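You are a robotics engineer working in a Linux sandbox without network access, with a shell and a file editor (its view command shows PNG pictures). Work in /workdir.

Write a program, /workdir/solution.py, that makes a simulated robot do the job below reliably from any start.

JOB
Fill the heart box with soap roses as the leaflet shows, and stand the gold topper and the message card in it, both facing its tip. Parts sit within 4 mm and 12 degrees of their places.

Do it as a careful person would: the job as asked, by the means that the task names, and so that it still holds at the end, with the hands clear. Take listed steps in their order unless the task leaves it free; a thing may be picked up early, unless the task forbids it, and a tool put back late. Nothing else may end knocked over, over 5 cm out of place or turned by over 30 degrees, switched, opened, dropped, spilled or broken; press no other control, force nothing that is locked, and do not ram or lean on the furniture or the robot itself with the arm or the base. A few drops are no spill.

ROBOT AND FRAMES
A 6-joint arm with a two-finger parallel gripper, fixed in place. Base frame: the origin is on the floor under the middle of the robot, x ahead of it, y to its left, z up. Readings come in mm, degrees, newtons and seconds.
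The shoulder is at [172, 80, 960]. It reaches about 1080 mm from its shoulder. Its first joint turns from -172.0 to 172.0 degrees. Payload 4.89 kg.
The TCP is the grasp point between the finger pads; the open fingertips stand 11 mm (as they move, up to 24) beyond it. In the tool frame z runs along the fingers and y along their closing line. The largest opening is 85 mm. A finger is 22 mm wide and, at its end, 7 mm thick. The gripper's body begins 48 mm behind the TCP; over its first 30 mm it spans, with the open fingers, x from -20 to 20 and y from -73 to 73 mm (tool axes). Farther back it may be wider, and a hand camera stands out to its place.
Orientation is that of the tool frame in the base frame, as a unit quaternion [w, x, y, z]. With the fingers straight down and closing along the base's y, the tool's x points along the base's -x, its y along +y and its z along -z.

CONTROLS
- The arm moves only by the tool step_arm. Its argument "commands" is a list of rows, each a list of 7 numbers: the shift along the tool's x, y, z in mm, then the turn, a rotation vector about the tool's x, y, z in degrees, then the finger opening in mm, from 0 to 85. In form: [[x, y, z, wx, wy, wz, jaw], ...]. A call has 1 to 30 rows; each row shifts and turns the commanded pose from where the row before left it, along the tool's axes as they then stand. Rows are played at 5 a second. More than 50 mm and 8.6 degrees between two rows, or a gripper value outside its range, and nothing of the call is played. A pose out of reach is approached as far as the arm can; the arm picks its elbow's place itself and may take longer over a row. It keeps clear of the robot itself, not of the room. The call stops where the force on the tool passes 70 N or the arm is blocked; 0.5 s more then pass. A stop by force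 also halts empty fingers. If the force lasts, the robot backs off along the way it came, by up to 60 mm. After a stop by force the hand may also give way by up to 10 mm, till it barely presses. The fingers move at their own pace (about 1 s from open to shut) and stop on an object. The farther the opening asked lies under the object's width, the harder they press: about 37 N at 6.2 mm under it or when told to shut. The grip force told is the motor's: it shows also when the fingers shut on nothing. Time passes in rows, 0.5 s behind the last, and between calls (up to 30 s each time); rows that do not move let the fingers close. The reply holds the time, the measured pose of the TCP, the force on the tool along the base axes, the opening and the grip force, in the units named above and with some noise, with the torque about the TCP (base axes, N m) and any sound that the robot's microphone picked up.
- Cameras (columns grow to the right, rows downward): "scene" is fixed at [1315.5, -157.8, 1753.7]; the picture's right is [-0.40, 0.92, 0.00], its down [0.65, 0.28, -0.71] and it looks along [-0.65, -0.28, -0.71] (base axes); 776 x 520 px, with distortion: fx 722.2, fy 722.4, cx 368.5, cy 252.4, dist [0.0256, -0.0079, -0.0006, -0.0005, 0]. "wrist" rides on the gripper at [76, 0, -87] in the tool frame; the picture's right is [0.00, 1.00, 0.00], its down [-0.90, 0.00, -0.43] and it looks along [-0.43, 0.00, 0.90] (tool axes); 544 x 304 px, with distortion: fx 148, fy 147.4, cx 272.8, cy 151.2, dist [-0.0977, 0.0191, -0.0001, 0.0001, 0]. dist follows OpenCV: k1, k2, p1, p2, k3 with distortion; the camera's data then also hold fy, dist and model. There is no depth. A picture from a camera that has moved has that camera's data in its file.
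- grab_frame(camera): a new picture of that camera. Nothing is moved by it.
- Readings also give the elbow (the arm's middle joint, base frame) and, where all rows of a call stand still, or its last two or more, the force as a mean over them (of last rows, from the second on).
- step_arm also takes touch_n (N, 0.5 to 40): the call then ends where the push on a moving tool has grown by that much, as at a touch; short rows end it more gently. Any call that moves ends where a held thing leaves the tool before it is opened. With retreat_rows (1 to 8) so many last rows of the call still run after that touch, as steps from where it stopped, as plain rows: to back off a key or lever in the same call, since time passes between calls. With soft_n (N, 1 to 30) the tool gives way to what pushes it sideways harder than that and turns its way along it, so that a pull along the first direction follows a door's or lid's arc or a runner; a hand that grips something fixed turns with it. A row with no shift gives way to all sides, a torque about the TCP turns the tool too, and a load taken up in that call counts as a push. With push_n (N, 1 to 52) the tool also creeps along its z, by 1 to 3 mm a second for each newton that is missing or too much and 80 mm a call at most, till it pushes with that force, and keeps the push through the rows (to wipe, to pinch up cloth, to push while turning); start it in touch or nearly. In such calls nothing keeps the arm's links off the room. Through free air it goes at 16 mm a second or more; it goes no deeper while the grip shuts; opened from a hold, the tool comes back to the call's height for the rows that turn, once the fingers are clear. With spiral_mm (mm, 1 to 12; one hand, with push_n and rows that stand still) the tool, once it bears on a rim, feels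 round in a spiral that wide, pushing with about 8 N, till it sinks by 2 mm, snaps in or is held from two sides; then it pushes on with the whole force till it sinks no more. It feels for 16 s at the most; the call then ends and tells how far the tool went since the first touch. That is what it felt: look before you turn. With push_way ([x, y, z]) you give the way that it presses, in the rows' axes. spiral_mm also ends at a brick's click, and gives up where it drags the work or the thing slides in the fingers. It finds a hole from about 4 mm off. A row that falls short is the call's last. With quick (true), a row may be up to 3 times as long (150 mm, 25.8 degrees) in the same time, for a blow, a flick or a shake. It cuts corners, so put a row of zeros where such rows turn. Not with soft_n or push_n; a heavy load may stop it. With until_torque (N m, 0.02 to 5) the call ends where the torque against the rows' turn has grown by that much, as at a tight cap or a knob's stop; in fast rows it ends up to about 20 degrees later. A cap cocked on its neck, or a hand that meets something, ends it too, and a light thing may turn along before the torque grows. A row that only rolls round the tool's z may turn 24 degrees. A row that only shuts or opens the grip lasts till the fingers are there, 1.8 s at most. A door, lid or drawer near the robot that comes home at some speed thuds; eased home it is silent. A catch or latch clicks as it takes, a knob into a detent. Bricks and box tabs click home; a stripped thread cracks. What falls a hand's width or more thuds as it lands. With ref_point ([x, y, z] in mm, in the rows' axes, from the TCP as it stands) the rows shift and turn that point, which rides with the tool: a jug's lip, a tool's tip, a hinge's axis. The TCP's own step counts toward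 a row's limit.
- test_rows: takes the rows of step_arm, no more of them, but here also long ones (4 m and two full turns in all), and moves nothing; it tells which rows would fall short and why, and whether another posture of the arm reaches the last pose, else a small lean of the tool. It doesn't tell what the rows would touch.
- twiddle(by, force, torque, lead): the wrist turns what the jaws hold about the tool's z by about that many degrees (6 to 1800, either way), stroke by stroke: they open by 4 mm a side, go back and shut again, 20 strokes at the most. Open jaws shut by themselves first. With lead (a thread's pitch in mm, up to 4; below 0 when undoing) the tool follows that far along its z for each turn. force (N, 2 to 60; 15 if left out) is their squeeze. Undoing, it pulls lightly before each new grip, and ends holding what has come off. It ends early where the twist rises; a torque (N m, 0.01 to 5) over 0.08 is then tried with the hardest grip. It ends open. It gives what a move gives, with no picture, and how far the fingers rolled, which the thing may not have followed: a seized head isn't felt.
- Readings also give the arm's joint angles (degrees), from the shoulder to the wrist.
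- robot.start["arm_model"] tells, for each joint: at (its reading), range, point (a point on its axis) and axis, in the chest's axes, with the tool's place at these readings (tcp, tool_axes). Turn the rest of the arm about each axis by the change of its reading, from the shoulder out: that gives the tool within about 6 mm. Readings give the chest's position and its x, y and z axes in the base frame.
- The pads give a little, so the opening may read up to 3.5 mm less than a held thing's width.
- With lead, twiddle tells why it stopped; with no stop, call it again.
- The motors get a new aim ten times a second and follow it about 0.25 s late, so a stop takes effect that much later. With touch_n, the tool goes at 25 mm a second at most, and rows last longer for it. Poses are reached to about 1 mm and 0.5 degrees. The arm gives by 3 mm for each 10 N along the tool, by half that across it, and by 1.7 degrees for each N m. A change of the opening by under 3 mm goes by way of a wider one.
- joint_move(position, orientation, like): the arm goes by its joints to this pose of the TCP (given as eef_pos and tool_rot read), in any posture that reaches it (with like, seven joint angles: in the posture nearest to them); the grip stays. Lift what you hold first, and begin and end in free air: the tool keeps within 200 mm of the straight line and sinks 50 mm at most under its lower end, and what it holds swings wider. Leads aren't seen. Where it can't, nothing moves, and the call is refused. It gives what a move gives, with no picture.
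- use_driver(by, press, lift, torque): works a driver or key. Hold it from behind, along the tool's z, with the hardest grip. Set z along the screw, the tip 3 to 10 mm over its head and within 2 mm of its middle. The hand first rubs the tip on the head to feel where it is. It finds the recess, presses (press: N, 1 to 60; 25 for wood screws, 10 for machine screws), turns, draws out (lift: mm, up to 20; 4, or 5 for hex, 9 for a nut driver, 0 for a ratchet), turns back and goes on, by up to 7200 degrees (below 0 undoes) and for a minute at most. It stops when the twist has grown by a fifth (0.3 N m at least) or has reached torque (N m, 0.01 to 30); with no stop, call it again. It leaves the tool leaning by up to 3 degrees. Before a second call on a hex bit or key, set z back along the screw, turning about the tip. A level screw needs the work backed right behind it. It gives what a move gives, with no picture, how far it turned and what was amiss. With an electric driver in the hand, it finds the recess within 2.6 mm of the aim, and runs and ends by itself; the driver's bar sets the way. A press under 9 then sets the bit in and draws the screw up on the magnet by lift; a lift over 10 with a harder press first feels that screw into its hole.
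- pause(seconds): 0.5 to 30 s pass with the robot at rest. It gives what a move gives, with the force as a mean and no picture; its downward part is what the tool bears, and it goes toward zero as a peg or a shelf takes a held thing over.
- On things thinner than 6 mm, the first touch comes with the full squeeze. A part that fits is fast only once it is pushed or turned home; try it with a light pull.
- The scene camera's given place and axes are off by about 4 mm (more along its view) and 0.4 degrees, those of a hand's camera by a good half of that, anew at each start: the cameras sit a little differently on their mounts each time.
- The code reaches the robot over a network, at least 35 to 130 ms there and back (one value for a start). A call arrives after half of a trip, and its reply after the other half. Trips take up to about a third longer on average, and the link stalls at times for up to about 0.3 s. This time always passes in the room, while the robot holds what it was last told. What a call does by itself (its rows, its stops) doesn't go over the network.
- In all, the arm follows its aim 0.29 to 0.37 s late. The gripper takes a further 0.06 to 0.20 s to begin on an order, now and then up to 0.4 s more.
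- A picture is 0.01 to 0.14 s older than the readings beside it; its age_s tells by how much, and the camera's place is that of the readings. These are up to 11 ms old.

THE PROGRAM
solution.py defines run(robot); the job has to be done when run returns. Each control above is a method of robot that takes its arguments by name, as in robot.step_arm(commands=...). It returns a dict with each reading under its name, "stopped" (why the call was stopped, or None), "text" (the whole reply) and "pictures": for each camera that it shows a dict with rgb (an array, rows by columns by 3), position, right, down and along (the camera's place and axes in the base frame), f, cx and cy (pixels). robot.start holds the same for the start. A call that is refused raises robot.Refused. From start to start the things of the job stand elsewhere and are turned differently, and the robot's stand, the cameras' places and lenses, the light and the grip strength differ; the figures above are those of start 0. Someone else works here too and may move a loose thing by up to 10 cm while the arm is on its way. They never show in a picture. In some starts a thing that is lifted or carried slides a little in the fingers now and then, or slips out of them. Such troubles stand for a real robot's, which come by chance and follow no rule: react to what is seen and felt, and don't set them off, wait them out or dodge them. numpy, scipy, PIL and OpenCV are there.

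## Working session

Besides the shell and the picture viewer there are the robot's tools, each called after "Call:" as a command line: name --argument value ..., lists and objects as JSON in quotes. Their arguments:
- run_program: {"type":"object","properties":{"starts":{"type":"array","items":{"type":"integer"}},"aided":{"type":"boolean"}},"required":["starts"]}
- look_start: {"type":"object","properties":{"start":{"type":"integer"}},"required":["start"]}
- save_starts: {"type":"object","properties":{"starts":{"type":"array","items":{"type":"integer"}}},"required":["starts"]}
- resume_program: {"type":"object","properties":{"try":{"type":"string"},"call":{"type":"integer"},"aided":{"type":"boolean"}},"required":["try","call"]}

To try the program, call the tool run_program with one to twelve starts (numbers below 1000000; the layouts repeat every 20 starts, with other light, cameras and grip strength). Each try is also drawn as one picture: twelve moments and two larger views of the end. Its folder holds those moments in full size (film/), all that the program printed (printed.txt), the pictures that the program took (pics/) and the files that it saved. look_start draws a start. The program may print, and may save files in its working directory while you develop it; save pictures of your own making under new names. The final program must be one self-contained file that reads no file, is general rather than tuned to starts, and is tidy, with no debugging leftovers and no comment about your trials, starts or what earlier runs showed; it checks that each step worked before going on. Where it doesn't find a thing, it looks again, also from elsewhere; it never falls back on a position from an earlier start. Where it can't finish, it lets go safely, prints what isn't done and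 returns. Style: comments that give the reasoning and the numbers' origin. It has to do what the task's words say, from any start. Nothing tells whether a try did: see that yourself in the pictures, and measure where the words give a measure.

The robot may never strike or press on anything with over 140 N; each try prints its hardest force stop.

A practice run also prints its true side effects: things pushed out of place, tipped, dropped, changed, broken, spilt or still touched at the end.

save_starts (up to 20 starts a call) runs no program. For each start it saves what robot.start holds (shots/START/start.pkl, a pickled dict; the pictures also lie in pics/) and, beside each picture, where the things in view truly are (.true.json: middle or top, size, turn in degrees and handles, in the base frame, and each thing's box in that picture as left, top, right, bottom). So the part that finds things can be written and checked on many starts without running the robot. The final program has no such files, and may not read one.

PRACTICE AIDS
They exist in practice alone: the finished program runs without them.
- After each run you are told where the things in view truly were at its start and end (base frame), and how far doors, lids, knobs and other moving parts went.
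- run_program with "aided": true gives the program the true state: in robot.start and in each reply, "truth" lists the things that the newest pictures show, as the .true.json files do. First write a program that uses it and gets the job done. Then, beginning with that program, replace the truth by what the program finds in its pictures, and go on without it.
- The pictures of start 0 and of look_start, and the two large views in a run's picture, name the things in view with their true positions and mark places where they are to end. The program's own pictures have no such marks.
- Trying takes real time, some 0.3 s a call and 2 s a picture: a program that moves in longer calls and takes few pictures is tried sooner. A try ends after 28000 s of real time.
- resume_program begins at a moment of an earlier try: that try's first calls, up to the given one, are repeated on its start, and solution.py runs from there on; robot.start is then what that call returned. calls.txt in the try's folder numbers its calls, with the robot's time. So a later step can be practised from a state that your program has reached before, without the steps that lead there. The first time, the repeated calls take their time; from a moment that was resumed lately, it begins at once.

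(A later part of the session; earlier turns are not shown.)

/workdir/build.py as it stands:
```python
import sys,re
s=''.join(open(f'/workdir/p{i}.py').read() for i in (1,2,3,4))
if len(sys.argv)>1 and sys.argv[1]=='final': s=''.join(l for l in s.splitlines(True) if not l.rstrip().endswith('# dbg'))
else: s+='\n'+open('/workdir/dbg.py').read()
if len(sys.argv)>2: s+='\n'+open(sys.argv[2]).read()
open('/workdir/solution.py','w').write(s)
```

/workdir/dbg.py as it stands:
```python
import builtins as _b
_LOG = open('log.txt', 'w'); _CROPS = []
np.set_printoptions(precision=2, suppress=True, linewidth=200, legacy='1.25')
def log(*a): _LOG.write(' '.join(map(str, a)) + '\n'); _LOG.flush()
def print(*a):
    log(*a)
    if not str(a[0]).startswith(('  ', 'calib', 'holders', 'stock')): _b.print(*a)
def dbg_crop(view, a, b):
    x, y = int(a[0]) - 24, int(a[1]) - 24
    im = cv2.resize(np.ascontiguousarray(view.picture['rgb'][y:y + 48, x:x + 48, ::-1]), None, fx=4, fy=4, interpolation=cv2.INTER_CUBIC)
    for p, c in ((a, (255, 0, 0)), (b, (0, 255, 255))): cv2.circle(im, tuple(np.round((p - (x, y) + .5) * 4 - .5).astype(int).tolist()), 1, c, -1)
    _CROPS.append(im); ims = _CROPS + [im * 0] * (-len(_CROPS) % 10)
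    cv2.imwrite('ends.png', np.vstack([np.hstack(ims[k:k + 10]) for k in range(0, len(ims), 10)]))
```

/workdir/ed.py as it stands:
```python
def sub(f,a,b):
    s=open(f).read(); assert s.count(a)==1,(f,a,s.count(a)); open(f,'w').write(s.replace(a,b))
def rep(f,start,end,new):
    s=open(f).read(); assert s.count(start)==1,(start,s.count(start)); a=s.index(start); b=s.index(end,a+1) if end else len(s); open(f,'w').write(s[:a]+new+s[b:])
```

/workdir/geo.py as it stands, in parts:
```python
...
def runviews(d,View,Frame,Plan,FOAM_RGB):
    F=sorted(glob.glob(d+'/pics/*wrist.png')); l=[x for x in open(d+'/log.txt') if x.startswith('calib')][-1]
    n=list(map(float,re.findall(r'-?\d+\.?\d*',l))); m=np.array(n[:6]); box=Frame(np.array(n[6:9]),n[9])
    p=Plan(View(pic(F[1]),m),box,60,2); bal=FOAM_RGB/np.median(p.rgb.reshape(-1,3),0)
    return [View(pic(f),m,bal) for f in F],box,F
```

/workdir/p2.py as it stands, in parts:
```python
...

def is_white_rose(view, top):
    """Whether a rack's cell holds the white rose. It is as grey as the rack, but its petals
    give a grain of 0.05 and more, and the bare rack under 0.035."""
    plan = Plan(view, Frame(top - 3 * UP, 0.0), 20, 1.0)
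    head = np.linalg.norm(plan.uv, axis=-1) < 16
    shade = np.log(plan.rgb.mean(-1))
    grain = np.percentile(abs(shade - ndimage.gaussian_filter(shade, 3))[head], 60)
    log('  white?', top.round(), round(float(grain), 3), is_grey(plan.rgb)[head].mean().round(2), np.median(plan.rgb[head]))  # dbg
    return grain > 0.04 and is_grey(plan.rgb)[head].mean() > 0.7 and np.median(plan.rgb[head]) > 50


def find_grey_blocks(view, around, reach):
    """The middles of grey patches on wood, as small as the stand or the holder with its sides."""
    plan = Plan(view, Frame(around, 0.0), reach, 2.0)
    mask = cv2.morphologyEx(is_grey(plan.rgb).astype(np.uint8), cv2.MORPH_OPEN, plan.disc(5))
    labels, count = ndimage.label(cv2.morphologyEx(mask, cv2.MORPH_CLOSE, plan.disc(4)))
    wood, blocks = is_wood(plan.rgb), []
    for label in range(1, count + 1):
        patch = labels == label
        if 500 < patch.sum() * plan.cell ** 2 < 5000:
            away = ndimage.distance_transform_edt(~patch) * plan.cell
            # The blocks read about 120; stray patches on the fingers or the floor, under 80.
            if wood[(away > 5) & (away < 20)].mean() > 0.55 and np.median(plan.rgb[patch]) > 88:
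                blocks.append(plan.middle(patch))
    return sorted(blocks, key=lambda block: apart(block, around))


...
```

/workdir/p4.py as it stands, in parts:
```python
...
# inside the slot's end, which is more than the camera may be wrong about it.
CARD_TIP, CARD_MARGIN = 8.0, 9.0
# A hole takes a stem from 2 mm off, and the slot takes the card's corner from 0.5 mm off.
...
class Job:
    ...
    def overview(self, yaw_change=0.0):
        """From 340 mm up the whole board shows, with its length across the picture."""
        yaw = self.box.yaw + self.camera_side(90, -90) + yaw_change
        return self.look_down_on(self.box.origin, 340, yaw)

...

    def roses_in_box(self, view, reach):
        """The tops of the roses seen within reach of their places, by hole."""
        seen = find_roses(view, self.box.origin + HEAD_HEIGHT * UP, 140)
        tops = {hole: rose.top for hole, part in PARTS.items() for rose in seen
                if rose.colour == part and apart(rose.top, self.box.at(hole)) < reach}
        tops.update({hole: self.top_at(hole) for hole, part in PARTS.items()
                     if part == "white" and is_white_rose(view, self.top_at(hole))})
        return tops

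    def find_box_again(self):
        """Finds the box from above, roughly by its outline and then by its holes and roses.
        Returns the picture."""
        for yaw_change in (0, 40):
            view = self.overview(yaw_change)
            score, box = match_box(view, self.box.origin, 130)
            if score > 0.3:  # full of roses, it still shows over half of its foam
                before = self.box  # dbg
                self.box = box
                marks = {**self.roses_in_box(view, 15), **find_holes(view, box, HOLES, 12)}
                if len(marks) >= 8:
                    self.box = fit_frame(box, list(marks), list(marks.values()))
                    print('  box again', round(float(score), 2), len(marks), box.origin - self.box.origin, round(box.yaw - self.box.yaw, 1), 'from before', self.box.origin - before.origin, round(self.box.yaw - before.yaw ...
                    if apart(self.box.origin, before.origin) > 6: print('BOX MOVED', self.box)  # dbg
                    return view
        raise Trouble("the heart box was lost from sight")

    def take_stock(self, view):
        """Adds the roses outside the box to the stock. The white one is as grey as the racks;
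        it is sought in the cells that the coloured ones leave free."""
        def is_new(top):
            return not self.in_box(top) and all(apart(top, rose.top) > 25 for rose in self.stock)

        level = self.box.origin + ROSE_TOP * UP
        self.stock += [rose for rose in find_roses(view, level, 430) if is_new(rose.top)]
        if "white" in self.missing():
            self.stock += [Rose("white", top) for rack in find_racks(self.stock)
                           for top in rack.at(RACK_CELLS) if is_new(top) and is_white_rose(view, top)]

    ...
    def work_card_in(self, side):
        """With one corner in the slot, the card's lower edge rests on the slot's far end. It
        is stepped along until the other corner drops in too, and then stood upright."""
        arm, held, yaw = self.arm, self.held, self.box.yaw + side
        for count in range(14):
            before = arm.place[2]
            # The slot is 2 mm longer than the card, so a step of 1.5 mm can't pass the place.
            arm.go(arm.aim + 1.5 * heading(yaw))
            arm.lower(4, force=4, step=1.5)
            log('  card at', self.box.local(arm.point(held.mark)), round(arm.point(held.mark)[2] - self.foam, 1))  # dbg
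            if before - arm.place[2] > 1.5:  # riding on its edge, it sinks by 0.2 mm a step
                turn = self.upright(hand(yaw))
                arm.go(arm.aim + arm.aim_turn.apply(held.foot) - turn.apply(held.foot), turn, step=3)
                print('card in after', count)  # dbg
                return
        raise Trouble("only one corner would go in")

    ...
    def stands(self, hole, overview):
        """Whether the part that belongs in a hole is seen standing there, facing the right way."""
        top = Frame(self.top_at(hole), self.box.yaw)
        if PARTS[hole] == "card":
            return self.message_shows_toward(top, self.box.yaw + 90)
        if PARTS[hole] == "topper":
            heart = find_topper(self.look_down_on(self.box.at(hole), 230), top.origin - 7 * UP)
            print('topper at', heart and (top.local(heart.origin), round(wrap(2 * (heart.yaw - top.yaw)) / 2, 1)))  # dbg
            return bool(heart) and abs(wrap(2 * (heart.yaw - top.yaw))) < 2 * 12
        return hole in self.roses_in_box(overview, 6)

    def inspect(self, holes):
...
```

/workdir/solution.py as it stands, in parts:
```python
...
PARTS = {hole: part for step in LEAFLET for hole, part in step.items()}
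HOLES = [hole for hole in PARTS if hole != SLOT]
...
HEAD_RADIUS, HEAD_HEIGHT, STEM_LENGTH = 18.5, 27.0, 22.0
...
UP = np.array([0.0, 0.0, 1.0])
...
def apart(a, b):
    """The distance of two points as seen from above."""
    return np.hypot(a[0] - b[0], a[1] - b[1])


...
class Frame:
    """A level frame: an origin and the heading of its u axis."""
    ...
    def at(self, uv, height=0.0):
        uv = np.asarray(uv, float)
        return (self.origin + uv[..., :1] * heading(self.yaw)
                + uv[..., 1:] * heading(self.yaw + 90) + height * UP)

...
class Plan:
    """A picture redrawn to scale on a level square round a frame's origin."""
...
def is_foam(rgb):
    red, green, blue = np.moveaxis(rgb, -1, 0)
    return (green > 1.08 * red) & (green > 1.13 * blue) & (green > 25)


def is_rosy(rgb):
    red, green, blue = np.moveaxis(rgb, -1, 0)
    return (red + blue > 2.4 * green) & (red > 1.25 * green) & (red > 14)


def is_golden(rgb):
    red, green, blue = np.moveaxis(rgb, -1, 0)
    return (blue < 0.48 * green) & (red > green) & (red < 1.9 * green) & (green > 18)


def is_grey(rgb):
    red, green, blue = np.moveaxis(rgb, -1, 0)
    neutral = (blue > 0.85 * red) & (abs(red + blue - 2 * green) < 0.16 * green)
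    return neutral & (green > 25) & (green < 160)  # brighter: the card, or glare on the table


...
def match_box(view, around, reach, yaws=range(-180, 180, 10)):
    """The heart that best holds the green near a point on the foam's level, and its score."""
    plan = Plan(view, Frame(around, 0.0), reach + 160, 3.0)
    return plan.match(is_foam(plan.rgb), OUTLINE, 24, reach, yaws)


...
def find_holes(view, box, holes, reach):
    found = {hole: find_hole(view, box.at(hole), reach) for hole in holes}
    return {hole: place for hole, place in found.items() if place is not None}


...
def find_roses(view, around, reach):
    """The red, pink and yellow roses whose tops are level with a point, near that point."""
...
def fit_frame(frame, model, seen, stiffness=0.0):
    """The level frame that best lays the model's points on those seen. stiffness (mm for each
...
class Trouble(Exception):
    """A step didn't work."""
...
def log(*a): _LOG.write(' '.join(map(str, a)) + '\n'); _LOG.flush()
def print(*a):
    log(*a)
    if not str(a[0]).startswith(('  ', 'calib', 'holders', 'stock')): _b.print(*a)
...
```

View /workdir/runs/016_start5/film.png

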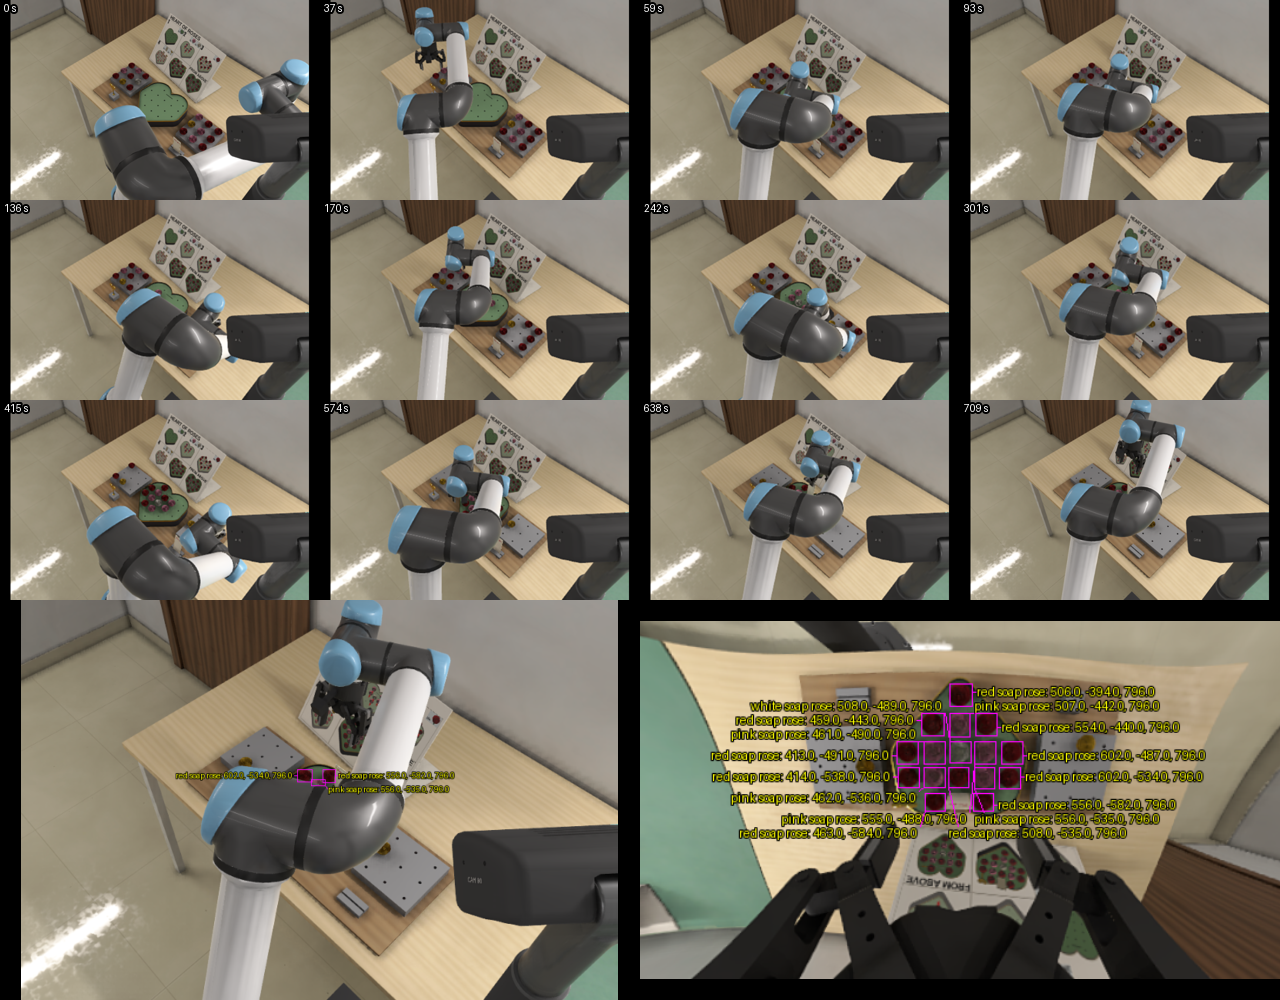

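```bash
cd /workdir && python3 build.py && cat > t.py <<'E'
import numpy as np,glob
import solution as S
from geo import *
S.log=lambda *a:None
for d in ['014_start0','014_start1','014_start4','015_start3','015_start4','015_start6']:
    V,box,F=runviews('runs/'+d,S.View,S.Frame,S.Plan,S.FOAM_RGB)
    v=V[-1]; sc,b=S.match_box(v,box.origin,130)
    R=S.find_roses(v,b.origin+27*S.UP,140)
    m={h:r.top for h,p in S.PARTS.items() for r in R if r.colour==p and S.apart(r.top,b.at(h))<15}
    b2=S.fit_frame(b,list(m),list(m.values()))
    pl=S.Plan(v,S.Frame(b2.origin+24*S.UP,0.),20,1.); r=np.linalg.norm(pl.uv,axis=-1)
    c=np.median(pl.rgb[r<12],0)
    print(d,round(sc,2),len(m),(b2.origin-b.origin).round(1),round(b2.yaw-b.yaw,1),max(S.apart(b2.at(h),t) for h,t in m.items()).round(1),c.round(),((c[0]+c[2]-2*c[1])/c[1]).round(3),S.is_grey(pl.rgb)[r<16].mean().round(2),S.is_grey(pl.rgb)[r<12].mean().round(2),S.is_foam(pl.rgb)[r<12].mean().round(2),S.is_foam(pl.rgb)[r<16].mean().round(2))
E
python3 t.py
```

```text
014_start0 0.3 9 [-2.5 -2.3  0. ] -0.2 2.6 [74. 75. 67.] -0.122 0.84 0.86 0.0 0.0
014_start1 0.32 9 [0.2 0.9 0. ] 0.7 3.6 [80. 81. 72.] -0.129 0.67 0.7 0.0 0.02
014_start4 0.3 9 [-0.2  0.1  0. ] 0.5 2.8 [78. 78. 70.] -0.095 0.86 0.94 0.0 0.01
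015_start3 0.42 15 [0.  0.6 0. ] -1.6 1.8 [67. 68. 58.] -0.161 0.57 0.4 0.0 0.0
015_start4 0.41 15 [ 0.8 -0.8  0. ] -0.2 1.6 [73. 76. 65.] -0.2 0.57 0.33 0.03 0.02
015_start6 0.42 15 [1.2 1.  0. ] 0.6 2.4 [63. 66. 54.] -0.22 0.58 0.3 0.05 0.03
```

```bash
cd /workdir && cat > t.py <<'E'
from ed import *
rep('p2.py',"def is_white_rose","def find_grey_blocks",'''def is_white_rose(view, top):
    """Whether the white rose stands at a place. It is as grey as the racks, but its petals
    give a grain of 0.05 and more, and a bare rack under 0.035."""
    plan = Plan(view, Frame(top - 3 * UP, 0.0), 20, 1.0)
    head = np.linalg.norm(plan.uv, axis=-1) < 16
    shade = np.log(plan.rgb.mean(-1))
    grain = np.percentile(abs(shade - ndimage.gaussian_filter(shade, 3))[head], 60)
    coloured = is_foam(plan.rgb) | is_rosy(plan.rgb) | is_golden(plan.rgb)
    log('  white?', top.round(), round(float(grain), 3), coloured[head].mean().round(2), np.median(plan.rgb[head]))  # dbg
    return grain > 0.04 and coloured[head].mean() < 0.3 and np.median(plan.rgb[head]) > 42


''')
f='p4.py'
rep(f,"    def roses_in_box","    def take_stock",'''    def find_box_again(self):
        """Finds the box from above, roughly by its outline and then by its holes and roses.
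        Returns the picture."""
        for yaw_change in (0, 40):
            view = self.overview(yaw_change)
            score, box = match_box(view, self.box.origin, 130)
            roses = find_roses(view, box.origin + HEAD_HEIGHT * UP, 140)
            marks = {hole: rose.top for hole in HOLES for rose in roses
                     if rose.colour == PARTS[hole] and apart(rose.top, box.at(hole)) < 15}
            marks.update(find_holes(view, box, HOLES, 12))
            if score > 0.2 and len(marks) >= 8:  # full of roses, the box still scores 0.4
                before = self.box  # dbg
                self.box = fit_frame(box, list(marks), list(marks.values()))
                print('  box again', round(float(score), 2), len(marks), box.origin - self.box.origin, round(box.yaw - self.box.yaw, 1), 'from before', self.box.origin - before.origin, round(self.box.yaw - before.yaw, 2))  # dbg
                if apart(self.box.origin, before.origin) > 6: print('BOX MOVED', self.box)  # dbg
                return view
        raise Trouble("the heart box was lost from sight")

''')
sub(f,'''        return hole in self.roses_in_box(overview, 6)
''','''        if PARTS[hole] == "white":
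            return is_white_rose(overview, top.origin)
        return any(rose.colour == PARTS[hole] for rose in find_roses(overview, top.origin, 6))
''')
sub(f,"8.0, 9.0","8.0, 11.0")
sub(f,"print('topper at'","print('  topper at'")
sub(f,"print('card in after', count)","print('  card in after', count)")
E
python3 t.py && python3 build.py && python3 -m pyflakes solution.py
```

```text
python3.13: No module named pyflakes
```

Call:
run_program --starts '[47,48,49,50,51,52]'

```text
start 47: the program ran to its end; ended at 809 s after 601 calls; force stops 0; side effects: none; picture: runs/017_start47/film.png
truly, at the start (base frame, mm): red soap rose middle [700.0, -580.0, 776.0], turned 180.0 degrees; red soap rose middle [816.0, -580.0, 776.0], turned 180.0 degrees; red soap rose middle [758.0, -522.0, 776.0], turned 180.0 degrees; pink soap rose middle [758.0, -580.0, 776.0], turned 180.0 degrees; red soap rose middle [700.0, -464.0, 776.0], turned 180.0 degrees; pink soap rose middle [816.0, -522.0, 776.0], turned 180.0 degrees; red soap rose middle [816.0, -464.0, 776.0], turned 180.0 degrees; red soap rose middle [262.0, -580.0, 776.0], turned 180.0 degrees; pink soap rose middle [320.0, -580.0, 776.0], turned 180.0 degrees; white soap rose middle [700.0, -522.0, 776.0], turned 180.0 degrees; pink soap rose middle [262.0, -522.0, 776.0], turned 180.0 degrees; red soap rose middle [204.0, -580.0, 776.0], turned 180.0 degrees; red soap rose middle [204.0, -522.0, 776.0], turned 180.0 degrees; pink soap rose middle [262.0, -464.0, 776.0], turned 180.0 degrees; red soap rose middle [320.0, -464.0, 776.0], turned 180.0 degrees; red soap rose middle [204.0, -464.0, 776.0], turned 180.0 degrees
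truly, at the end (base frame, mm): red soap rose middle [597.0, -533.0, 796.0], turned 180.0 degrees; red soap rose middle [505.0, -392.0, 796.0], turned 179.0 degrees; red soap rose middle [598.0, -486.0, 796.0], turned 180.0 degrees; pink soap rose middle [457.0, -486.0, 796.0], turned 180.0 degrees; red soap rose middle [504.0, -533.0, 796.0], turned -135.0 degrees; pink soap rose middle [504.0, -439.0, 796.0], turned 134.0 degrees; red soap rose middle [457.0, -580.0, 796.0], turned -169.0 degrees; red soap rose middle [551.0, -439.0, 796.0], turned 164.0 degrees; pink soap rose middle [551.0, -533.0, 796.0], turned 179.0 degrees; white soap rose middle [504.0, -486.0, 796.0], turned 180.0 degrees; pink soap rose middle [456.0, -533.0, 796.0], turned 135.0 degrees; red soap rose middle [457.0, -439.0, 796.0], turned 179.0 degrees; red soap rose middle [409.0, -486.0, 796.0], turned 180.0 degrees; pink soap rose middle [551.0, -486.0, 796.0], turned 119.0 degrees; red soap rose middle [550.0, -580.0, 796.0], turned -120.0 degrees; red soap rose middle [410.0, -533.0, 796.0], turned 180.0 degrees
enter 16 try 1
the card: only one corner would go in
TROUBLE at [ 482.5 -568.3  914.3] [ 283.24 -379.82  748.34]
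binds [-0.6 -0.7  0.6] [-0.07  0.    0.01]
binds [ 0.5 -1.   0.4] [-0.13  0.06  0.  ]
binds [1.1 0.2 0.3] [-0.1  -0.02 -0.01]
seat 16 short 2.3 swung 9.1
binds [ 0.3  0.5 -0.2] [ 0.01 -0.01  0.44]
binds [0.5 0.2 0.6] [0.03 0.04 0.31]
binds [0.8 0.5 2.6] [0.02 0.02 0.16]
binds [0.2 0.4 0.8] [-0.04  0.12  0.02]
binds [0.6 0.5 8.2] [ 0.12  0.3  -0.01]
binds [ 2.4  0.1 16.5] [ 0.04  0.27 -0.01]
seat 16 short 2.0 swung 5.5
The box is filled as the leaflet shows.

start 48: the program ran to its end; ended at 854 s after 661 calls; force stops 0; side effects: none; picture: runs/017_start48/film.png
truly, at the start (base frame, mm): red soap rose middle [700.0, -580.0, 776.0], turned 180.0 degrees; red soap rose middle [816.0, -580.0, 776.0], turned 180.0 degrees; red soap rose middle [758.0, -522.0, 776.0], turned 180.0 degrees; pink soap rose middle [758.0, -580.0, 776.0], turned 180.0 degrees; red soap rose middle [700.0, -464.0, 776.0], turned 180.0 degrees; pink soap rose middle [816.0, -522.0, 776.0], turned 180.0 degrees; red soap rose middle [816.0, -464.0, 776.0], turned 180.0 degrees; red soap rose middle [262.0, -580.0, 776.0], turned 180.0 degrees; pink soap rose middle [320.0, -580.0, 776.0], turned 180.0 degrees; white soap rose middle [700.0, -522.0, 776.0], turned 180.0 degrees; pink soap rose middle [262.0, -522.0, 776.0], turned 180.0 degrees; red soap rose middle [204.0, -580.0, 776.0], turned 180.0 degrees; red soap rose middle [204.0, -522.0, 776.0], turned 180.0 degrees; pink soap rose middle [262.0, -464.0, 776.0], turned 180.0 degrees; red soap rose middle [320.0, -464.0, 776.0], turned 180.0 degrees; red soap rose middle [204.0, -464.0, 776.0], turned 180.0 degrees
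truly, at the end (base frame, mm): red soap rose middle [603.0, -530.0, 796.0], turned -179.0 degrees; red soap rose middle [508.0, -390.0, 796.0], turned -180.0 degrees; red soap rose middle [603.0, -483.0, 796.0], turned -180.0 degrees; pink soap rose middle [458.0, -496.0, 805.0], turned 45.0 degrees; red soap rose middle [557.0, -577.0, 796.0], turned 121.0 degrees; pink soap rose middle [508.0, -437.0, 796.0], turned 180.0 degrees; red soap rose middle [415.0, -531.0, 796.0], turned -180.0 degrees; red soap rose middle [555.0, -437.0, 796.0], turned 165.0 degrees; pink soap rose middle [556.0, -530.0, 796.0], turned -180.0 degrees; white soap rose middle [509.0, -483.0, 796.0], turned -180.0 degrees; pink soap rose middle [462.0, -531.0, 796.0], turned 135.0 degrees; red soap rose middle [461.0, -437.0, 796.0], turned 180.0 degrees; red soap rose middle [415.0, -484.0, 796.0], turned 180.0 degrees; pink soap rose middle [556.0, -483.0, 796.0], turned 120.0 degrees; red soap rose middle [509.0, -531.0, 796.0], turned -120.0 degrees; red soap rose middle [463.0, -578.0, 796.0], turned -180.0 degrees
the pink rose -47 mm across and +0 mm toward the tip: it wouldn't go in
TROUBLE at [ 462.4 -485.1  845.4] [ 758.49 -580.9   751.94]
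NOT SEEN STANDING [(-47.0, 0.0)]
NOT SEEN STANDING [(-47.0, 0.0)]
MISSING Counter({'pink': 1})
MISSING Counter({'pink': 1})
MISSING Counter({'pink': 1})
the pink rose -47 mm across and +0 mm toward the tip: no pink rose was found
TROUBLE at [ 487.4 -541.1 1034.8] None
MISSING Counter({'pink': 1})
MISSING Counter({'pink': 1})
MISSING Counter({'pink': 1})
the pink rose -47 mm across and +0 mm toward the tip: no pink rose was found
TROUBLE at [ 487.2 -540.2 1035.4] None
MISSING Counter({'pink': 1})
MISSING Counter({'pink': 1})
MISSING Counter({'pink': 1})
the pink rose -47 mm across and +0 mm toward the tip: no pink rose was found
TROUBLE at [ 487.1 -540.9 1034.6] None
MISSING Counter({'pink': 1})
MISSING Counter({'pink': 1})
MISSING Counter({'pink': 1})
the pink rose -47 mm across and +0 mm toward the tip: no pink rose was found
TROUBLE at [ 486.9 -539.9 1034.6] None
seat 11 short 1.4 swung 10.2
Not done: the pink rose -47 mm across and +0 mm toward the tip

start 49: the program ran to its end; ended at 653 s after 433 calls; force stops 0; side effects: none; picture: runs/017_start49/film.png
truly, at the start (base frame, mm): red soap rose middle [700.0, -580.0, 776.0], turned 180.0 degrees; red soap rose middle [816.0, -580.0, 776.0], turned 180.0 degrees; red soap rose middle [758.0, -522.0, 776.0], turned 180.0 degrees; pink soap rose middle [758.0, -580.0, 776.0], turned 180.0 degrees; red soap rose middle [700.0, -464.0, 776.0], turned 180.0 degrees; pink soap rose middle [816.0, -522.0, 776.0], turned 180.0 degrees; red soap rose middle [816.0, -464.0, 776.0], turned 180.0 degrees; red soap rose middle [262.0, -580.0, 776.0], turned 180.0 degrees; pink soap rose middle [320.0, -580.0, 776.0], turned 180.0 degrees; white soap rose middle [700.0, -522.0, 776.0],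 turned 180.0 degrees; pink soap rose middle [262.0, -522.0, 776.0], turned 180.0 degrees; red soap rose middle [204.0, -580.0, 776.0], turned 180.0 degrees; red soap rose middle [204.0, -522.0, 776.0], turned 180.0 degrees; pink soap rose middle [262.0, -464.0, 776.0], turned 180.0 degrees; red soap rose middle [320.0, -464.0, 776.0], turned 180.0 degrees; red soap rose middle [204.0, -464.0, 776.0], turned 180.0 degrees
truly, at the end (base frame, mm): red soap rose middle [603.0, -531.0, 796.0], turned 180.0 degrees; red soap rose middle [508.0, -391.0, 796.0], turned -180.0 degrees; red soap rose middle [603.0, -484.0, 796.0], turned 180.0 degrees; pink soap rose middle [462.0, -485.0, 796.0], turned -180.0 degrees; red soap rose middle [557.0, -579.0, 796.0], turned 120.0 degrees; pink soap rose middle [509.0, -437.0, 796.0], turned -180.0 degrees; red soap rose middle [415.0, -533.0, 796.0], turned -180.0 degrees; red soap rose middle [555.0, -437.0, 796.0], turned 165.0 degrees; pink soap rose middle [557.0, -531.0, 796.0], turned -180.0 degrees; white soap rose middle [509.0, -484.0, 796.0], turned -180.0 degrees; pink soap rose middle [462.0, -532.0, 796.0], turned -180.0 degrees; red soap rose middle [461.0, -438.0, 796.0], turned -180.0 degrees; red soap rose middle [415.0, -486.0, 796.0], turned -180.0 degrees; pink soap rose middle [556.0, -484.0, 796.0], turned 120.0 degrees; red soap rose middle [509.0, -531.0, 796.0], turned -120.0 degrees; red soap rose middle [463.0, -579.0, 796.0], turned 180.0 degrees
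seat 5 short 1.5 swung 11.2
The box is filled as the leaflet shows.

start 50: the program ran to its end; ended at 619 s after 452 calls; force stops 0; side effects: none; picture: runs/017_start50/film.png
truly, at the start (base frame, mm): red soap rose middle [700.0, -580.0, 776.0], turned 180.0 degrees; red soap rose middle [816.0, -580.0, 776.0], turned 180.0 degrees; red soap rose middle [758.0, -522.0, 776.0], turned 180.0 degrees; pink soap rose middle [758.0, -580.0, 776.0], turned 180.0 degrees; red soap rose middle [700.0, -464.0, 776.0], turned 180.0 degrees; pink soap rose middle [816.0, -522.0, 776.0], turned 180.0 degrees; red soap rose middle [816.0, -464.0, 776.0], turned 180.0 degrees; red soap rose middle [262.0, -580.0, 776.0], turned 180.0 degrees; pink soap rose middle [320.0, -580.0, 776.0], turned 180.0 degrees; white soap rose middle [700.0, -522.0, 776.0], turned 180.0 degrees; pink soap rose middle [262.0, -522.0, 776.0], turned 180.0 degrees; red soap rose middle [204.0, -580.0, 776.0], turned 180.0 degrees; red soap rose middle [204.0, -522.0, 776.0], turned 180.0 degrees; pink soap rose middle [262.0, -464.0, 776.0], turned 180.0 degrees; red soap rose middle [320.0, -464.0, 776.0], turned 180.0 degrees; red soap rose middle [204.0, -464.0, 776.0], turned 180.0 degrees
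truly, at the end (base frame, mm): red soap rose middle [603.0, -528.0, 796.0], turned -180.0 degrees; red soap rose middle [508.0, -388.0, 796.0], turned 180.0 degrees; red soap rose middle [603.0, -481.0, 796.0], turned -180.0 degrees; pink soap rose middle [462.0, -481.0, 796.0], turned -180.0 degrees; red soap rose middle [556.0, -575.0, 796.0], turned 120.0 degrees; pink soap rose middle [508.0, -435.0, 796.0], turned 135.0 degrees; red soap rose middle [415.0, -529.0, 796.0], turned -179.0 degrees; red soap rose middle [556.0, -434.0, 796.0], turned 164.0 degrees; pink soap rose middle [556.0, -528.0, 796.0], turned -180.0 degrees; white soap rose middle [509.0, -481.0, 796.0], turned -180.0 degrees; pink soap rose middle [462.0, -529.0, 796.0], turned 135.0 degrees; red soap rose middle [462.0, -435.0, 796.0], turned -180.0 degrees; red soap rose middle [415.0, -482.0, 796.0], turned -180.0 degrees; pink soap rose middle [556.0, -481.0, 796.0], turned 120.0 degrees; red soap rose middle [509.0, -528.0, 796.0], turned -120.0 degrees; red soap rose middle [462.0, -575.0, 796.0], turned -179.0 degrees
The box is filled as the leaflet shows.

start 51: the program ran to its end; ended at 914 s after 648 calls; force stops 0; side effects: none; picture: runs/017_start51/film.png
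truly, at the start (base frame, mm): red soap rose middle [700.0, -580.0, 776.0], turned 180.0 degrees; red soap rose middle [816.0, -580.0, 776.0], turned 180.0 degrees; red soap rose middle [758.0, -522.0, 776.0], turned 180.0 degrees; pink soap rose middle [758.0, -580.0, 776.0], turned 180.0 degrees; red soap rose middle [700.0, -464.0, 776.0], turned 180.0 degrees; pink soap rose middle [816.0, -522.0, 776.0], turned 180.0 degrees; red soap rose middle [816.0, -464.0, 776.0], turned 180.0 degrees; red soap rose middle [262.0, -580.0, 776.0], turned 180.0 degrees; pink soap rose middle [320.0, -580.0, 776.0], turned 180.0 degrees; white soap rose middle [700.0, -522.0, 776.0], turned 180.0 degrees; pink soap rose middle [262.0, -522.0, 776.0], turned 180.0 degrees; red soap rose middle [204.0, -580.0, 776.0], turned 180.0 degrees; red soap rose middle [204.0, -522.0, 776.0], turned 180.0 degrees; pink soap rose middle [262.0, -464.0, 776.0], turned 180.0 degrees; red soap rose middle [320.0, -464.0, 776.0], turned 180.0 degrees; red soap rose middle [204.0, -464.0, 776.0], turned 180.0 degrees
truly, at the end (base frame, mm): red soap rose middle [605.0, -528.0, 796.0], turned -179.0 degrees; red soap rose middle [476.0, -425.0, 804.0], turned 156.0 degrees; red soap rose middle [605.0, -481.0, 796.0], turned -180.0 degrees; pink soap rose middle [464.0, -483.0, 796.0], turned -180.0 degrees; red soap rose middle [559.0, -577.0, 796.0], turned -135.0 degrees; pink soap rose middle [511.0, -436.0, 796.0], turned -179.0 degrees; red soap rose middle [417.0, -530.0, 796.0], turned -180.0 degrees; red soap rose middle [558.0, -435.0, 796.0], turned 165.0 degrees; pink soap rose middle [559.0, -529.0, 796.0], turned -179.0 degrees; white soap rose middle [511.0, -483.0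, 796.0], turned -179.0 degrees; pink soap rose middle [464.0, -530.0, 796.0], turned -179.0 degrees; red soap rose middle [510.0, -388.0, 796.0], turned -180.0 degrees; red soap rose middle [417.0, -483.0, 796.0], turned -179.0 degrees; pink soap rose middle [558.0, -482.0, 796.0], turned 121.0 degrees; red soap rose middle [511.0, -529.0, 796.0], turned -120.0 degrees; red soap rose middle [465.0, -577.0, 796.0], turned -179.0 degrees
the red rose -47 mm across and +47 mm toward the tip: it slipped out of the fingers
TROUBLE at [ 458.6 -425.8  876.1] [ 818.41 -580.44  752.02]
MISSING Counter({'red': 1})
MISSING Counter({'red': 1})
MISSING Counter({'red': 1})
HOLE NOT SEEN (-47.0, 47.0) 1
HOLE NOT SEEN (-47.0, 47.0) 1
HOLE NOT SEEN (-47.0, 47.0) 1
the red rose -47 mm across and +47 mm toward the tip: its hole wasn't seen
TROUBLE at [ 515.1 -540.8 1033.6] [ 206.03 -580.64  752.03]
MISSING Counter({'red': 1})
MISSING Counter({'red': 1})
MISSING Counter({'red': 1})
HOLE NOT SEEN (-47.0, 47.0) 1
HOLE NOT SEEN (-47.0, 47.0) 1
HOLE NOT SEEN (-47.0, 47.0) 1
the red rose -47 mm across and +47 mm toward the tip: its hole wasn't seen
TROUBLE at [ 513.6 -540.  1032.4] [ 206.83 -579.81  752.02]
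MISSING Counter({'red': 1})
MISSING Counter({'red': 1})
MISSING Counter({'red': 1})
HOLE NOT SEEN (-47.0, 47.0) 1
HOLE NOT SEEN (-47.0, 47.0) 1
HOLE NOT SEEN (-47.0, 47.0) 1
the red rose -47 mm across and +47 mm toward the tip: its hole wasn't seen
TROUBLE at [ 513.4 -539.4 1032.8] [ 206.63 -579.54  752.02]
the red rose +0 mm across and +94 mm toward the tip: no red rose was found
TROUBLE at [ 204.3 -577.7  921.6] None
MISSING Counter({'red': 1})
MISSING Counter({'red': 1})
MISSING Counter({'red': 1})
Not done: the red rose -47 mm across and +47 mm toward the tip

start 52: the program ran to its end; ended at 673 s after 443 calls; force stops 0; side effects: none; picture: runs/017_start52/film.png
truly, at the start (base frame, mm): red soap rose middle [700.0, -580.0, 776.0], turned 180.0 degrees; red soap rose middle [816.0, -580.0, 776.0], turned 180.0 degrees; red soap rose middle [758.0, -522.0, 776.0], turned 180.0 degrees; pink soap rose middle [758.0, -580.0, 776.0], turned 180.0 degrees; red soap rose middle [700.0, -464.0, 776.0], turned 180.0 degrees; pink soap rose middle [816.0, -522.0, 776.0], turned 180.0 degrees; red soap rose middle [816.0, -464.0, 776.0], turned 180.0 degrees; red soap rose middle [262.0, -580.0, 776.0], turned 180.0 degrees; pink soap rose middle [320.0, -580.0, 776.0], turned 180.0 degrees; white soap rose middle [700.0, -522.0, 776.0], turned 180.0 degrees; pink soap rose middle [262.0, -522.0, 776.0], turned 180.0 degrees; red soap rose middle [204.0, -580.0, 776.0], turned 180.0 degrees; red soap rose middle [204.0, -522.0, 776.0], turned 180.0 degrees; pink soap rose middle [262.0, -464.0, 776.0], turned 180.0 degrees; red soap rose middle [320.0, -464.0, 776.0], turned 180.0 degrees; red soap rose middle [204.0, -464.0, 776.0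], turned 180.0 degrees
truly, at the end (base frame, mm): red soap rose middle [602.0, -528.0, 796.0], turned -179.0 degrees; red soap rose middle [507.0, -388.0, 796.0], turned -180.0 degrees; red soap rose middle [602.0, -481.0, 796.0], turned -179.0 degrees; pink soap rose middle [461.0, -483.0, 796.0], turned -179.0 degrees; red soap rose middle [556.0, -575.0, 796.0], turned 121.0 degrees; pink soap rose middle [507.0, -436.0, 796.0], turned -179.0 degrees; red soap rose middle [414.0, -484.0, 796.0], turned -180.0 degrees; red soap rose middle [554.0, -435.0, 796.0], turned 166.0 degrees; pink soap rose middle [555.0, -529.0, 796.0], turned -179.0 degrees; white soap rose middle [508.0, -482.0, 796.0], turned -180.0 degrees; pink soap rose middle [462.0, -530.0, 796.0], turned -179.0 degrees; red soap rose middle [461.0, -436.0, 796.0], turned -179.0 degrees; red soap rose middle [414.0, -531.0, 796.0], turned -180.0 degrees; pink soap rose middle [555.0, -481.0, 796.0], turned 121.0 degrees; red soap rose middle [509.0, -529.0, 796.0], turned -119.0 degrees; red soap rose middle [462.0, -577.0, 796.0], turned -180.0 degrees
binds [-0.1 -0.6 -0.4] [-0.03  0.01 -0.02]
The box is filled as the leaflet shows.
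```

```bash
cd /workdir; L=runs/017_start48/log.txt; n=$(grep -n "wouldn't go in" $L | head -1 | cut -d: -f1); p=$(head -$n $L | grep -n "^pick" | tail -1 | cut -d: -f1); sed -n "$p,$((p+42))p" $L | cut -c1-150; echo ...; sed -n "$((p+43)),$((n+40))p" $L | grep -v "^   mv" | cut -c1-150 | head -60
```

```text
pick pink [ 758. -581.  801.] 134.72364246086545 8.0
   mv 142.0 [ 462.1 -530.9  897.9] [-1.2 -0.7  0.5] w 44.2 0.1 [0.9, -0.1, -0.7] [-0.02, 0.01, 0.03] None
   mv 144.2 [ 758.4 -580.6  897.9] [ 0.1 -0.6  0.1] w 46.3 0.1 [-0.3, 0.7, 0.4] [0.04, -0.01, -0.01] None
  rose [ 758.8 -580.6  800.9]
   mv 145.5 [ 757.  -578.8  830.9] [-0.1 -0.7  0.5] w 46.3 0.1 [0.5, -0.1, -0.3] [0.0, 0.01, -0.02] None
   mv 147.6 [ 757.  -578.8  800.9] [-0.2 -0.4 -0. ] w 46.3 0.1 [0.2, -1.1, 0.1] [-0.01, -0.02, 0.02] None
   mv 149.2 [ 757.  -578.8  800.9] [-0.3 -0.4  0.1] w 35.2 25.9 [1.3, 0.3, 0.0] [0.0, -0.04, 0.0] None
   mv 151.6 [ 757.  -578.8  824.9] [ 0.  -0.6 -0. ] w 35.2 26.1 [-0.6, 1.0, -0.8] [0.03, 0.03, -0.02] None
   mv 152.6 [ 757.  -578.8  882. ] [-1.1 -0.7 -0.8] w 35.2 25.7 [-0.4, -0.6, -0.7] [0.01, 0.03, -0.02] None
   mv 154.8 [ 454.9 -477.5  882. ] [ 0.1  1.6 -0.5] w 34.4 23.1 [0.2, 0.3, -0.3] [0.04, 0.04, 0.01] None
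   mv 156.1 [ 454.9 -477.5  878. ] [-0.3  0.6  0.2] w 34.4 23.3 [-0.4, -0.1, -0.5] [0.05, 0.01, -0.01] None
  moved? 0.641 0.641
  end [-8.39 -0.04] 0.04
  hole [ 462.22 -485.44  793.94] [ 0.  -0.1 -0. ] 9
   mv 157.5 [ 460.8 -484.2  878. ] [-0.3 -0.1 -0.4] w 34.4 23.0 [0.8, 0.0, -0.2] [0.01, 0.01, -0.02] None
   mv 159.3 [ 460.8 -484.2  848.4] [-0.6  0.2 -0.5] w 34.4 22.8 [0.4, 0.1, 1.1] [0.0, 0.03, 0.01] None
   mv 160.3 [ 460.9 -484.   846.4] [-1.   0.6 -0.3] w 34.4 23.3 [0.5, -0.1, 0.9] [0.02, -0.02, 0.01] None
  aimed [-0.43  0.24  3.1 ]
   mv 162.0 [ 460.9 -484.   836.3] [-1.   1.   5.1] w 34.4 22.9 [0.9, -0.5, 0.5] [0.02, 0.01, 0.0] stopped in row 6: the force on the tool chang
  offered [-0.4  0.7 -1.6]
   mv 162.9 [ 459.9 -483.   846. ] [ 0.8 -1.  -0.6] w 34.4 23.0 [-0.1, 0.5, -0.3] [-0.01, 0.01, 0.0] None
   mv 163.7 [ 459.9 -483.   882. ] [ 0.  -0.2  0.5] w 34.4 23.1 [-0.1, 0.2, -0.6] [-0.01, -0.03, 0.01] None
   mv 164.5 [ 454.3 -477.3  882. ] [ 0.6 -0.7  0.1] w 34.4 23.5 [0.3, 1.0, 0.0] [-0.02, -0.04, -0.01] None
   mv 165.7 [ 454.3 -477.3  878. ] [ 0.7 -0.7  0.2] w 34.4 23.0 [-0.3, 0.7, -0.6] [-0.03, 0.01, 0.03] None
  moved? 0.639 0.639
  end [-8.04  0.36] 0.04
  hole [ 462.36 -485.51  793.94] [-0.07 -0.19 -0.  ] 9
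   mv 167.2 [ 460. -483.  878.] [ 0.7 -0.5 -1.1] w 34.4 23.5 [0.1, -0.4, 0.4] [0.01, -0.02, 0.0] None
   mv 169.0 [ 460.  -483.   849.1] [-0.1  0.3 -0.2] w 34.4 23.5 [0.1, 0.0, 0.0] [-0.01, 0.03, -0.03] None
   mv 170.3 [ 460.5 -483.8  846.2] [ 0.2 -0.2 -0.4] w 34.4 23.1 [0.4, 0.3, 0.0] [-0.02, -0.04, 0.05] None
  aimed [ 0.19 -0.33  2.8 ]
   mv 171.9 [ 460.5 -483.8  836.4] [ 0.3 -0.1  4.8] w 34.4 22.7 [0.2, 0.5, -2.0] [0.01, -0.02, 0.02] stopped in row 6: the force on the tool chang
  offered [ 0.2 -0.2 -1.8]
   mv 172.7 [ 460.8 -483.9  846. ] [-0.1 -0.1 -0.1] w 34.4 23.3 [0.2, 0.3, 0.1] [0.0, 0.01, -0.01] None
   mv 173.8 [ 462.5 -483.6  845.7] [-0.  -0.5  0. ] w 34.4 23.3 [-1.2, 0.2, -0.3] [0.0, 0.01, 0.05] None
  aimed [-0.26 -0.29  2.7 ]
   mv 175.5 [ 462.5 -483.6  836. ] [-0.  -0.8  5.2] w 34.4 23.4 [0.4, -0.3, 0.8] [0.03, 0.03, 0.01] stopped in row 6: the force on the tool chang
  offered [-0.3 -0.6 -1.8]
   mv 176.3 [ 462.5 -484.4  846. ] [-0.1  0.1 -0.2] w 34.4 22.9 [0.1, 0.1, 0.1] [-0.03, 0.0, 0.04] None
   mv 177.6 [ 459.  -483.9  845.7] [ 0.6 -0.  -0. ] w 34.4 23.4 [-0.1, 0.4, -0.3] [0.01, -0.01, -0.03] None
   mv 178.6 [ 457.9 -483.7  845.6] [0.1 0.1 0.2] w 34.4 23.1 [0.5, -0.6, -0.3] [-0.01, -0.03, 0.0] None
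  aimed [-0.31  0.06  2.8 ]
   mv 180.2 [ 457.9 -483.7  835.8] [0.1 0.1 5.3] w 34.4 23.0 [-0.1, 0.7, -0.7] [-0.01, 0.01, -0.03] stopped in row 5: the force on the tool chang
...
  offered [-0.4  0.2 -1.9]
  moved? 0.637 0.637
  end [-9.14 -0.64] 0.03
  hole [ 462.2  -485.5   793.94] [-0.13 -0.08  0.  ] 9
  aimed [-0.06  0.07  3.3 ]
  offered [-0.8  1.3 -1.8]
  aimed [-0.24 -0.43  2.8 ]
  offered [-0.6 -0.4 -1.7]
  aimed [0.18 0.43 2.6 ]
  offered [-0.5  0.  -1.9]
  aimed [ 0.01 -0.08  2.9 ]
  offered [ 0.1  0.3 -2. ]
  moved? 0.636 0.636
  end [-9.05  0.31] 0.04
  hole [ 462.38 -485.39  793.94] [-0.01 -0.07 -0.  ] 9
  aimed [ 0.2  -0.12  2.4 ]
  offered [ 0.2 -0.2 -1.6]
  aimed [0.4  0.11 3.1 ]
  offered [ 0.5  0.3 -1.6]
the pink rose -47 mm across and +0 mm toward the tip: it wouldn't go in
TROUBLE at [ 462.4 -485.1  845.4] [ 758.49 -580.9   751.94]
  aimed [ 0.27 -0.25  2.9 ]
  offered [-0.   0.1 -1.7]
  aimed [0.07 0.45 2.3 ]
  offered [-0.4 -0.7 -1.8]
  aimed [-0.13  0.15  2.  ]
  offered [-0.1  0.3 -1.8]
  aimed [ 0.17 -0.25  1.7 ]
  offered [ 0.2 -0.1 -1.7]
  aimed [0.48 0.08 2.69]
  offered [-0.2 -0.1 -1.7]
```

View /workdir/runs/017_start48/ends.png

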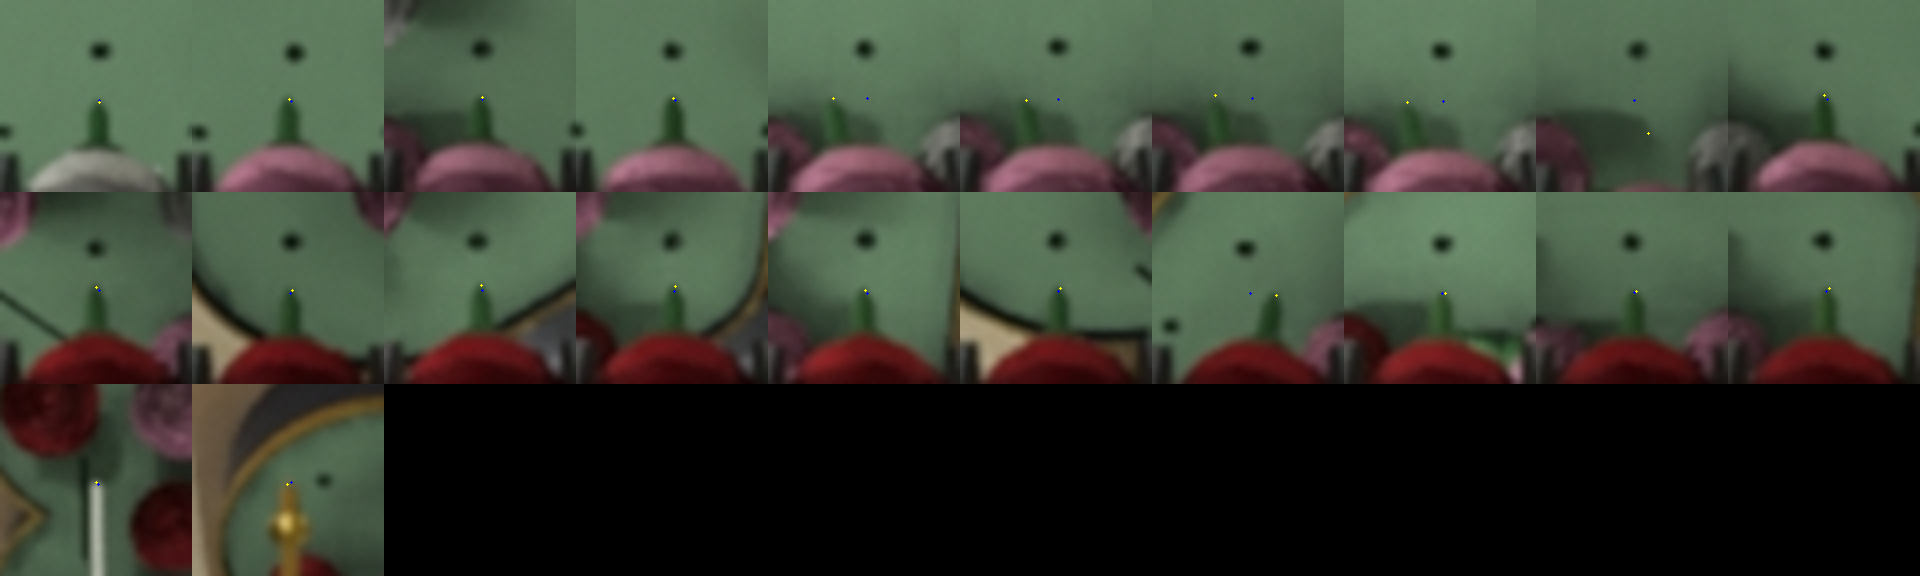

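```bash
cd /workdir && L=runs/017_start51/log.txt; n=$(grep -n "slipped out" $L | head -1 | cut -d: -f1); p=$(head -$n $L | grep -n "^pick" | tail -1 | cut -d: -f1); sed -n "$p,$((n+4))p" $L | cut -c1-170; python3 - <<'E'
import cv2,numpy as np,glob
F=sorted(glob.glob('runs/017_start51/pics/*.png')); i=[k for k,f in enumerate(F) if 'scene' in f][1]; print(F[i-3:i+3])
a=cv2.imread(F[i-1]); b=cv2.imread(F[i+1])
G=sorted(glob.glob('runs/017_start48/pics/*.png')); j=[k for k,f in enumerate(G) if 'scene' in f][1]; print(G[j:j+12])
ims=[cv2.resize(x[20:220,172:372],None,fx=3,fy=3,interpolation=cv2.INTER_CUBIC) for x in (a,b,cv2.imread(G[j+1]))]
ims2=[cv2.resize(cv2.imread(G[j+k])[20:220,172:372],None,fx=3,fy=3,interpolation=cv2.INTER_CUBIC) for k in (5,6,9)]
cv2.imwrite('v/a.png',np.vstack([np.hstack(ims),np.hstack(ims2)]))
E
```

```text
pick red [ 818. -579.  801.] 135.8055744355899 8.0
   mv 454.2 [ 415.6 -483.   898. ] [ 1.6  2.5 -0.8] w 44.4 0.1 [0.6, 0.7, 0.4] [0.01, 0.01, 0.01] None
   mv 457.1 [ 817.5 -578.6  898. ] [ 0.9  1.2 -2.2] w 46.6 0.1 [-0.6, -0.5, -0.1] [-0.01, -0.03, 0.0] None
  rose [ 818.  -580.9  801. ]
   mv 458.5 [ 816.2 -579.1  831. ] [ 0.6  0.6 -1.2] w 46.6 0.0 [0.1, -0.4, 0.2] [0.0, -0.01, -0.02] None
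   mv 460.7 [ 816.2 -579.1  801. ] [ 0.4  0.8 -1.5] w 46.6 0.0 [0.3, -0.5, 0.8] [-0.02, 0.0, 0.0] None
   mv 461.8 [ 815.8 -579.7  802.3] [ 0.9  1.2 -1.8] w 46.6 0.1 [0.2, 0.1, -0.4] [-0.01, -0.03, -0.01] None
   mv 463.6 [ 815.8 -579.7  802.3] [ 0.9  1.2 -1.8] w 35.1 11.6 [0.1, -0.1, -0.6] [-0.03, 0.01, 0.02] None
   mv 466.1 [ 815.8 -579.7  826.3] [ 0.3  0.8 -1.5] w 32.4 5.5 [0.3, 0.7, 0.0] [0.04, -0.03, 0.0] None
   mv 467.2 [ 815.8 -579.7  881.5] [ 0.4  1.1 -1.1] w 32.4 5.8 [-0.2, 0.5, -0.1] [0.01, -0.01, -0.02] None
   mv 469.8 [ 456.9 -428.   881.5] [ 2.1  3.  -0.5] w 32.4 5.6 [-0.1, -0.7, 0.1] [0.03, -0.03, -0.01] None
   mv 471.1 [ 456.9 -428.   877.5] [ 1.7  2.2 -1.4] w 32.4 5.8 [-0.6, 0.0, 0.0] [-0.01, 0.01, 0.0] None
the red rose -47 mm across and +47 mm toward the tip: it slipped out of the fingers
TROUBLE at [ 458.6 -425.8  876.1] [ 818.41 -580.44  752.02]
   mv 472.6 [ 456.9 -428.   877.5] [ 1.7  2.2 -1.5] w 42.9 0.2 [0.7, 0.4, 0.4] [-0.02, -0.04, 0.0] None
   mv 474.3 [ 456.9 -428.   922. ] [ 1.7  2.3 -1.7] w 42.9 0.1 [-0.4, 0.7, 0.3] [-0.04, -0.01, 0.0] None
   mv 476.9 [ 513.6 -542.  1035.1] [ 0.5  3.1 -1.3] w 42.9 0.1 [-0.5, -0.6, -0.5] [0.02, 0.0, 0.0] None
['runs/017_start51/pics/348_wrist.png', 'runs/017_start51/pics/359_wrist.png', 'runs/017_start51/pics/369_wrist.png', 'runs/017_start51/pics/370_scene.png', 'runs/017_start51/pics/375_wrist.png', 'runs/017_start51/pics/378_wrist.png']
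['runs/017_start48/pics/207_scene.png', 'runs/017_start48/pics/266_wrist.png', 'runs/017_start48/pics/270_wrist.png', 'runs/017_start48/pics/273_wrist.png', 'runs/017_start48/pics/276_wrist.png', 'runs/017_start48/pics/279_wrist.png', 'runs/017_start48/pics/289_wrist.png', 'runs/017_start48/pics/301_wrist.png', 'runs/017_start48/pics/311_wrist.png', 'runs/017_start48/pics/323_wrist.png', 'runs/017_start48/pics/326_wrist.png', 'runs/017_start48/pics/329_wrist.png']
```

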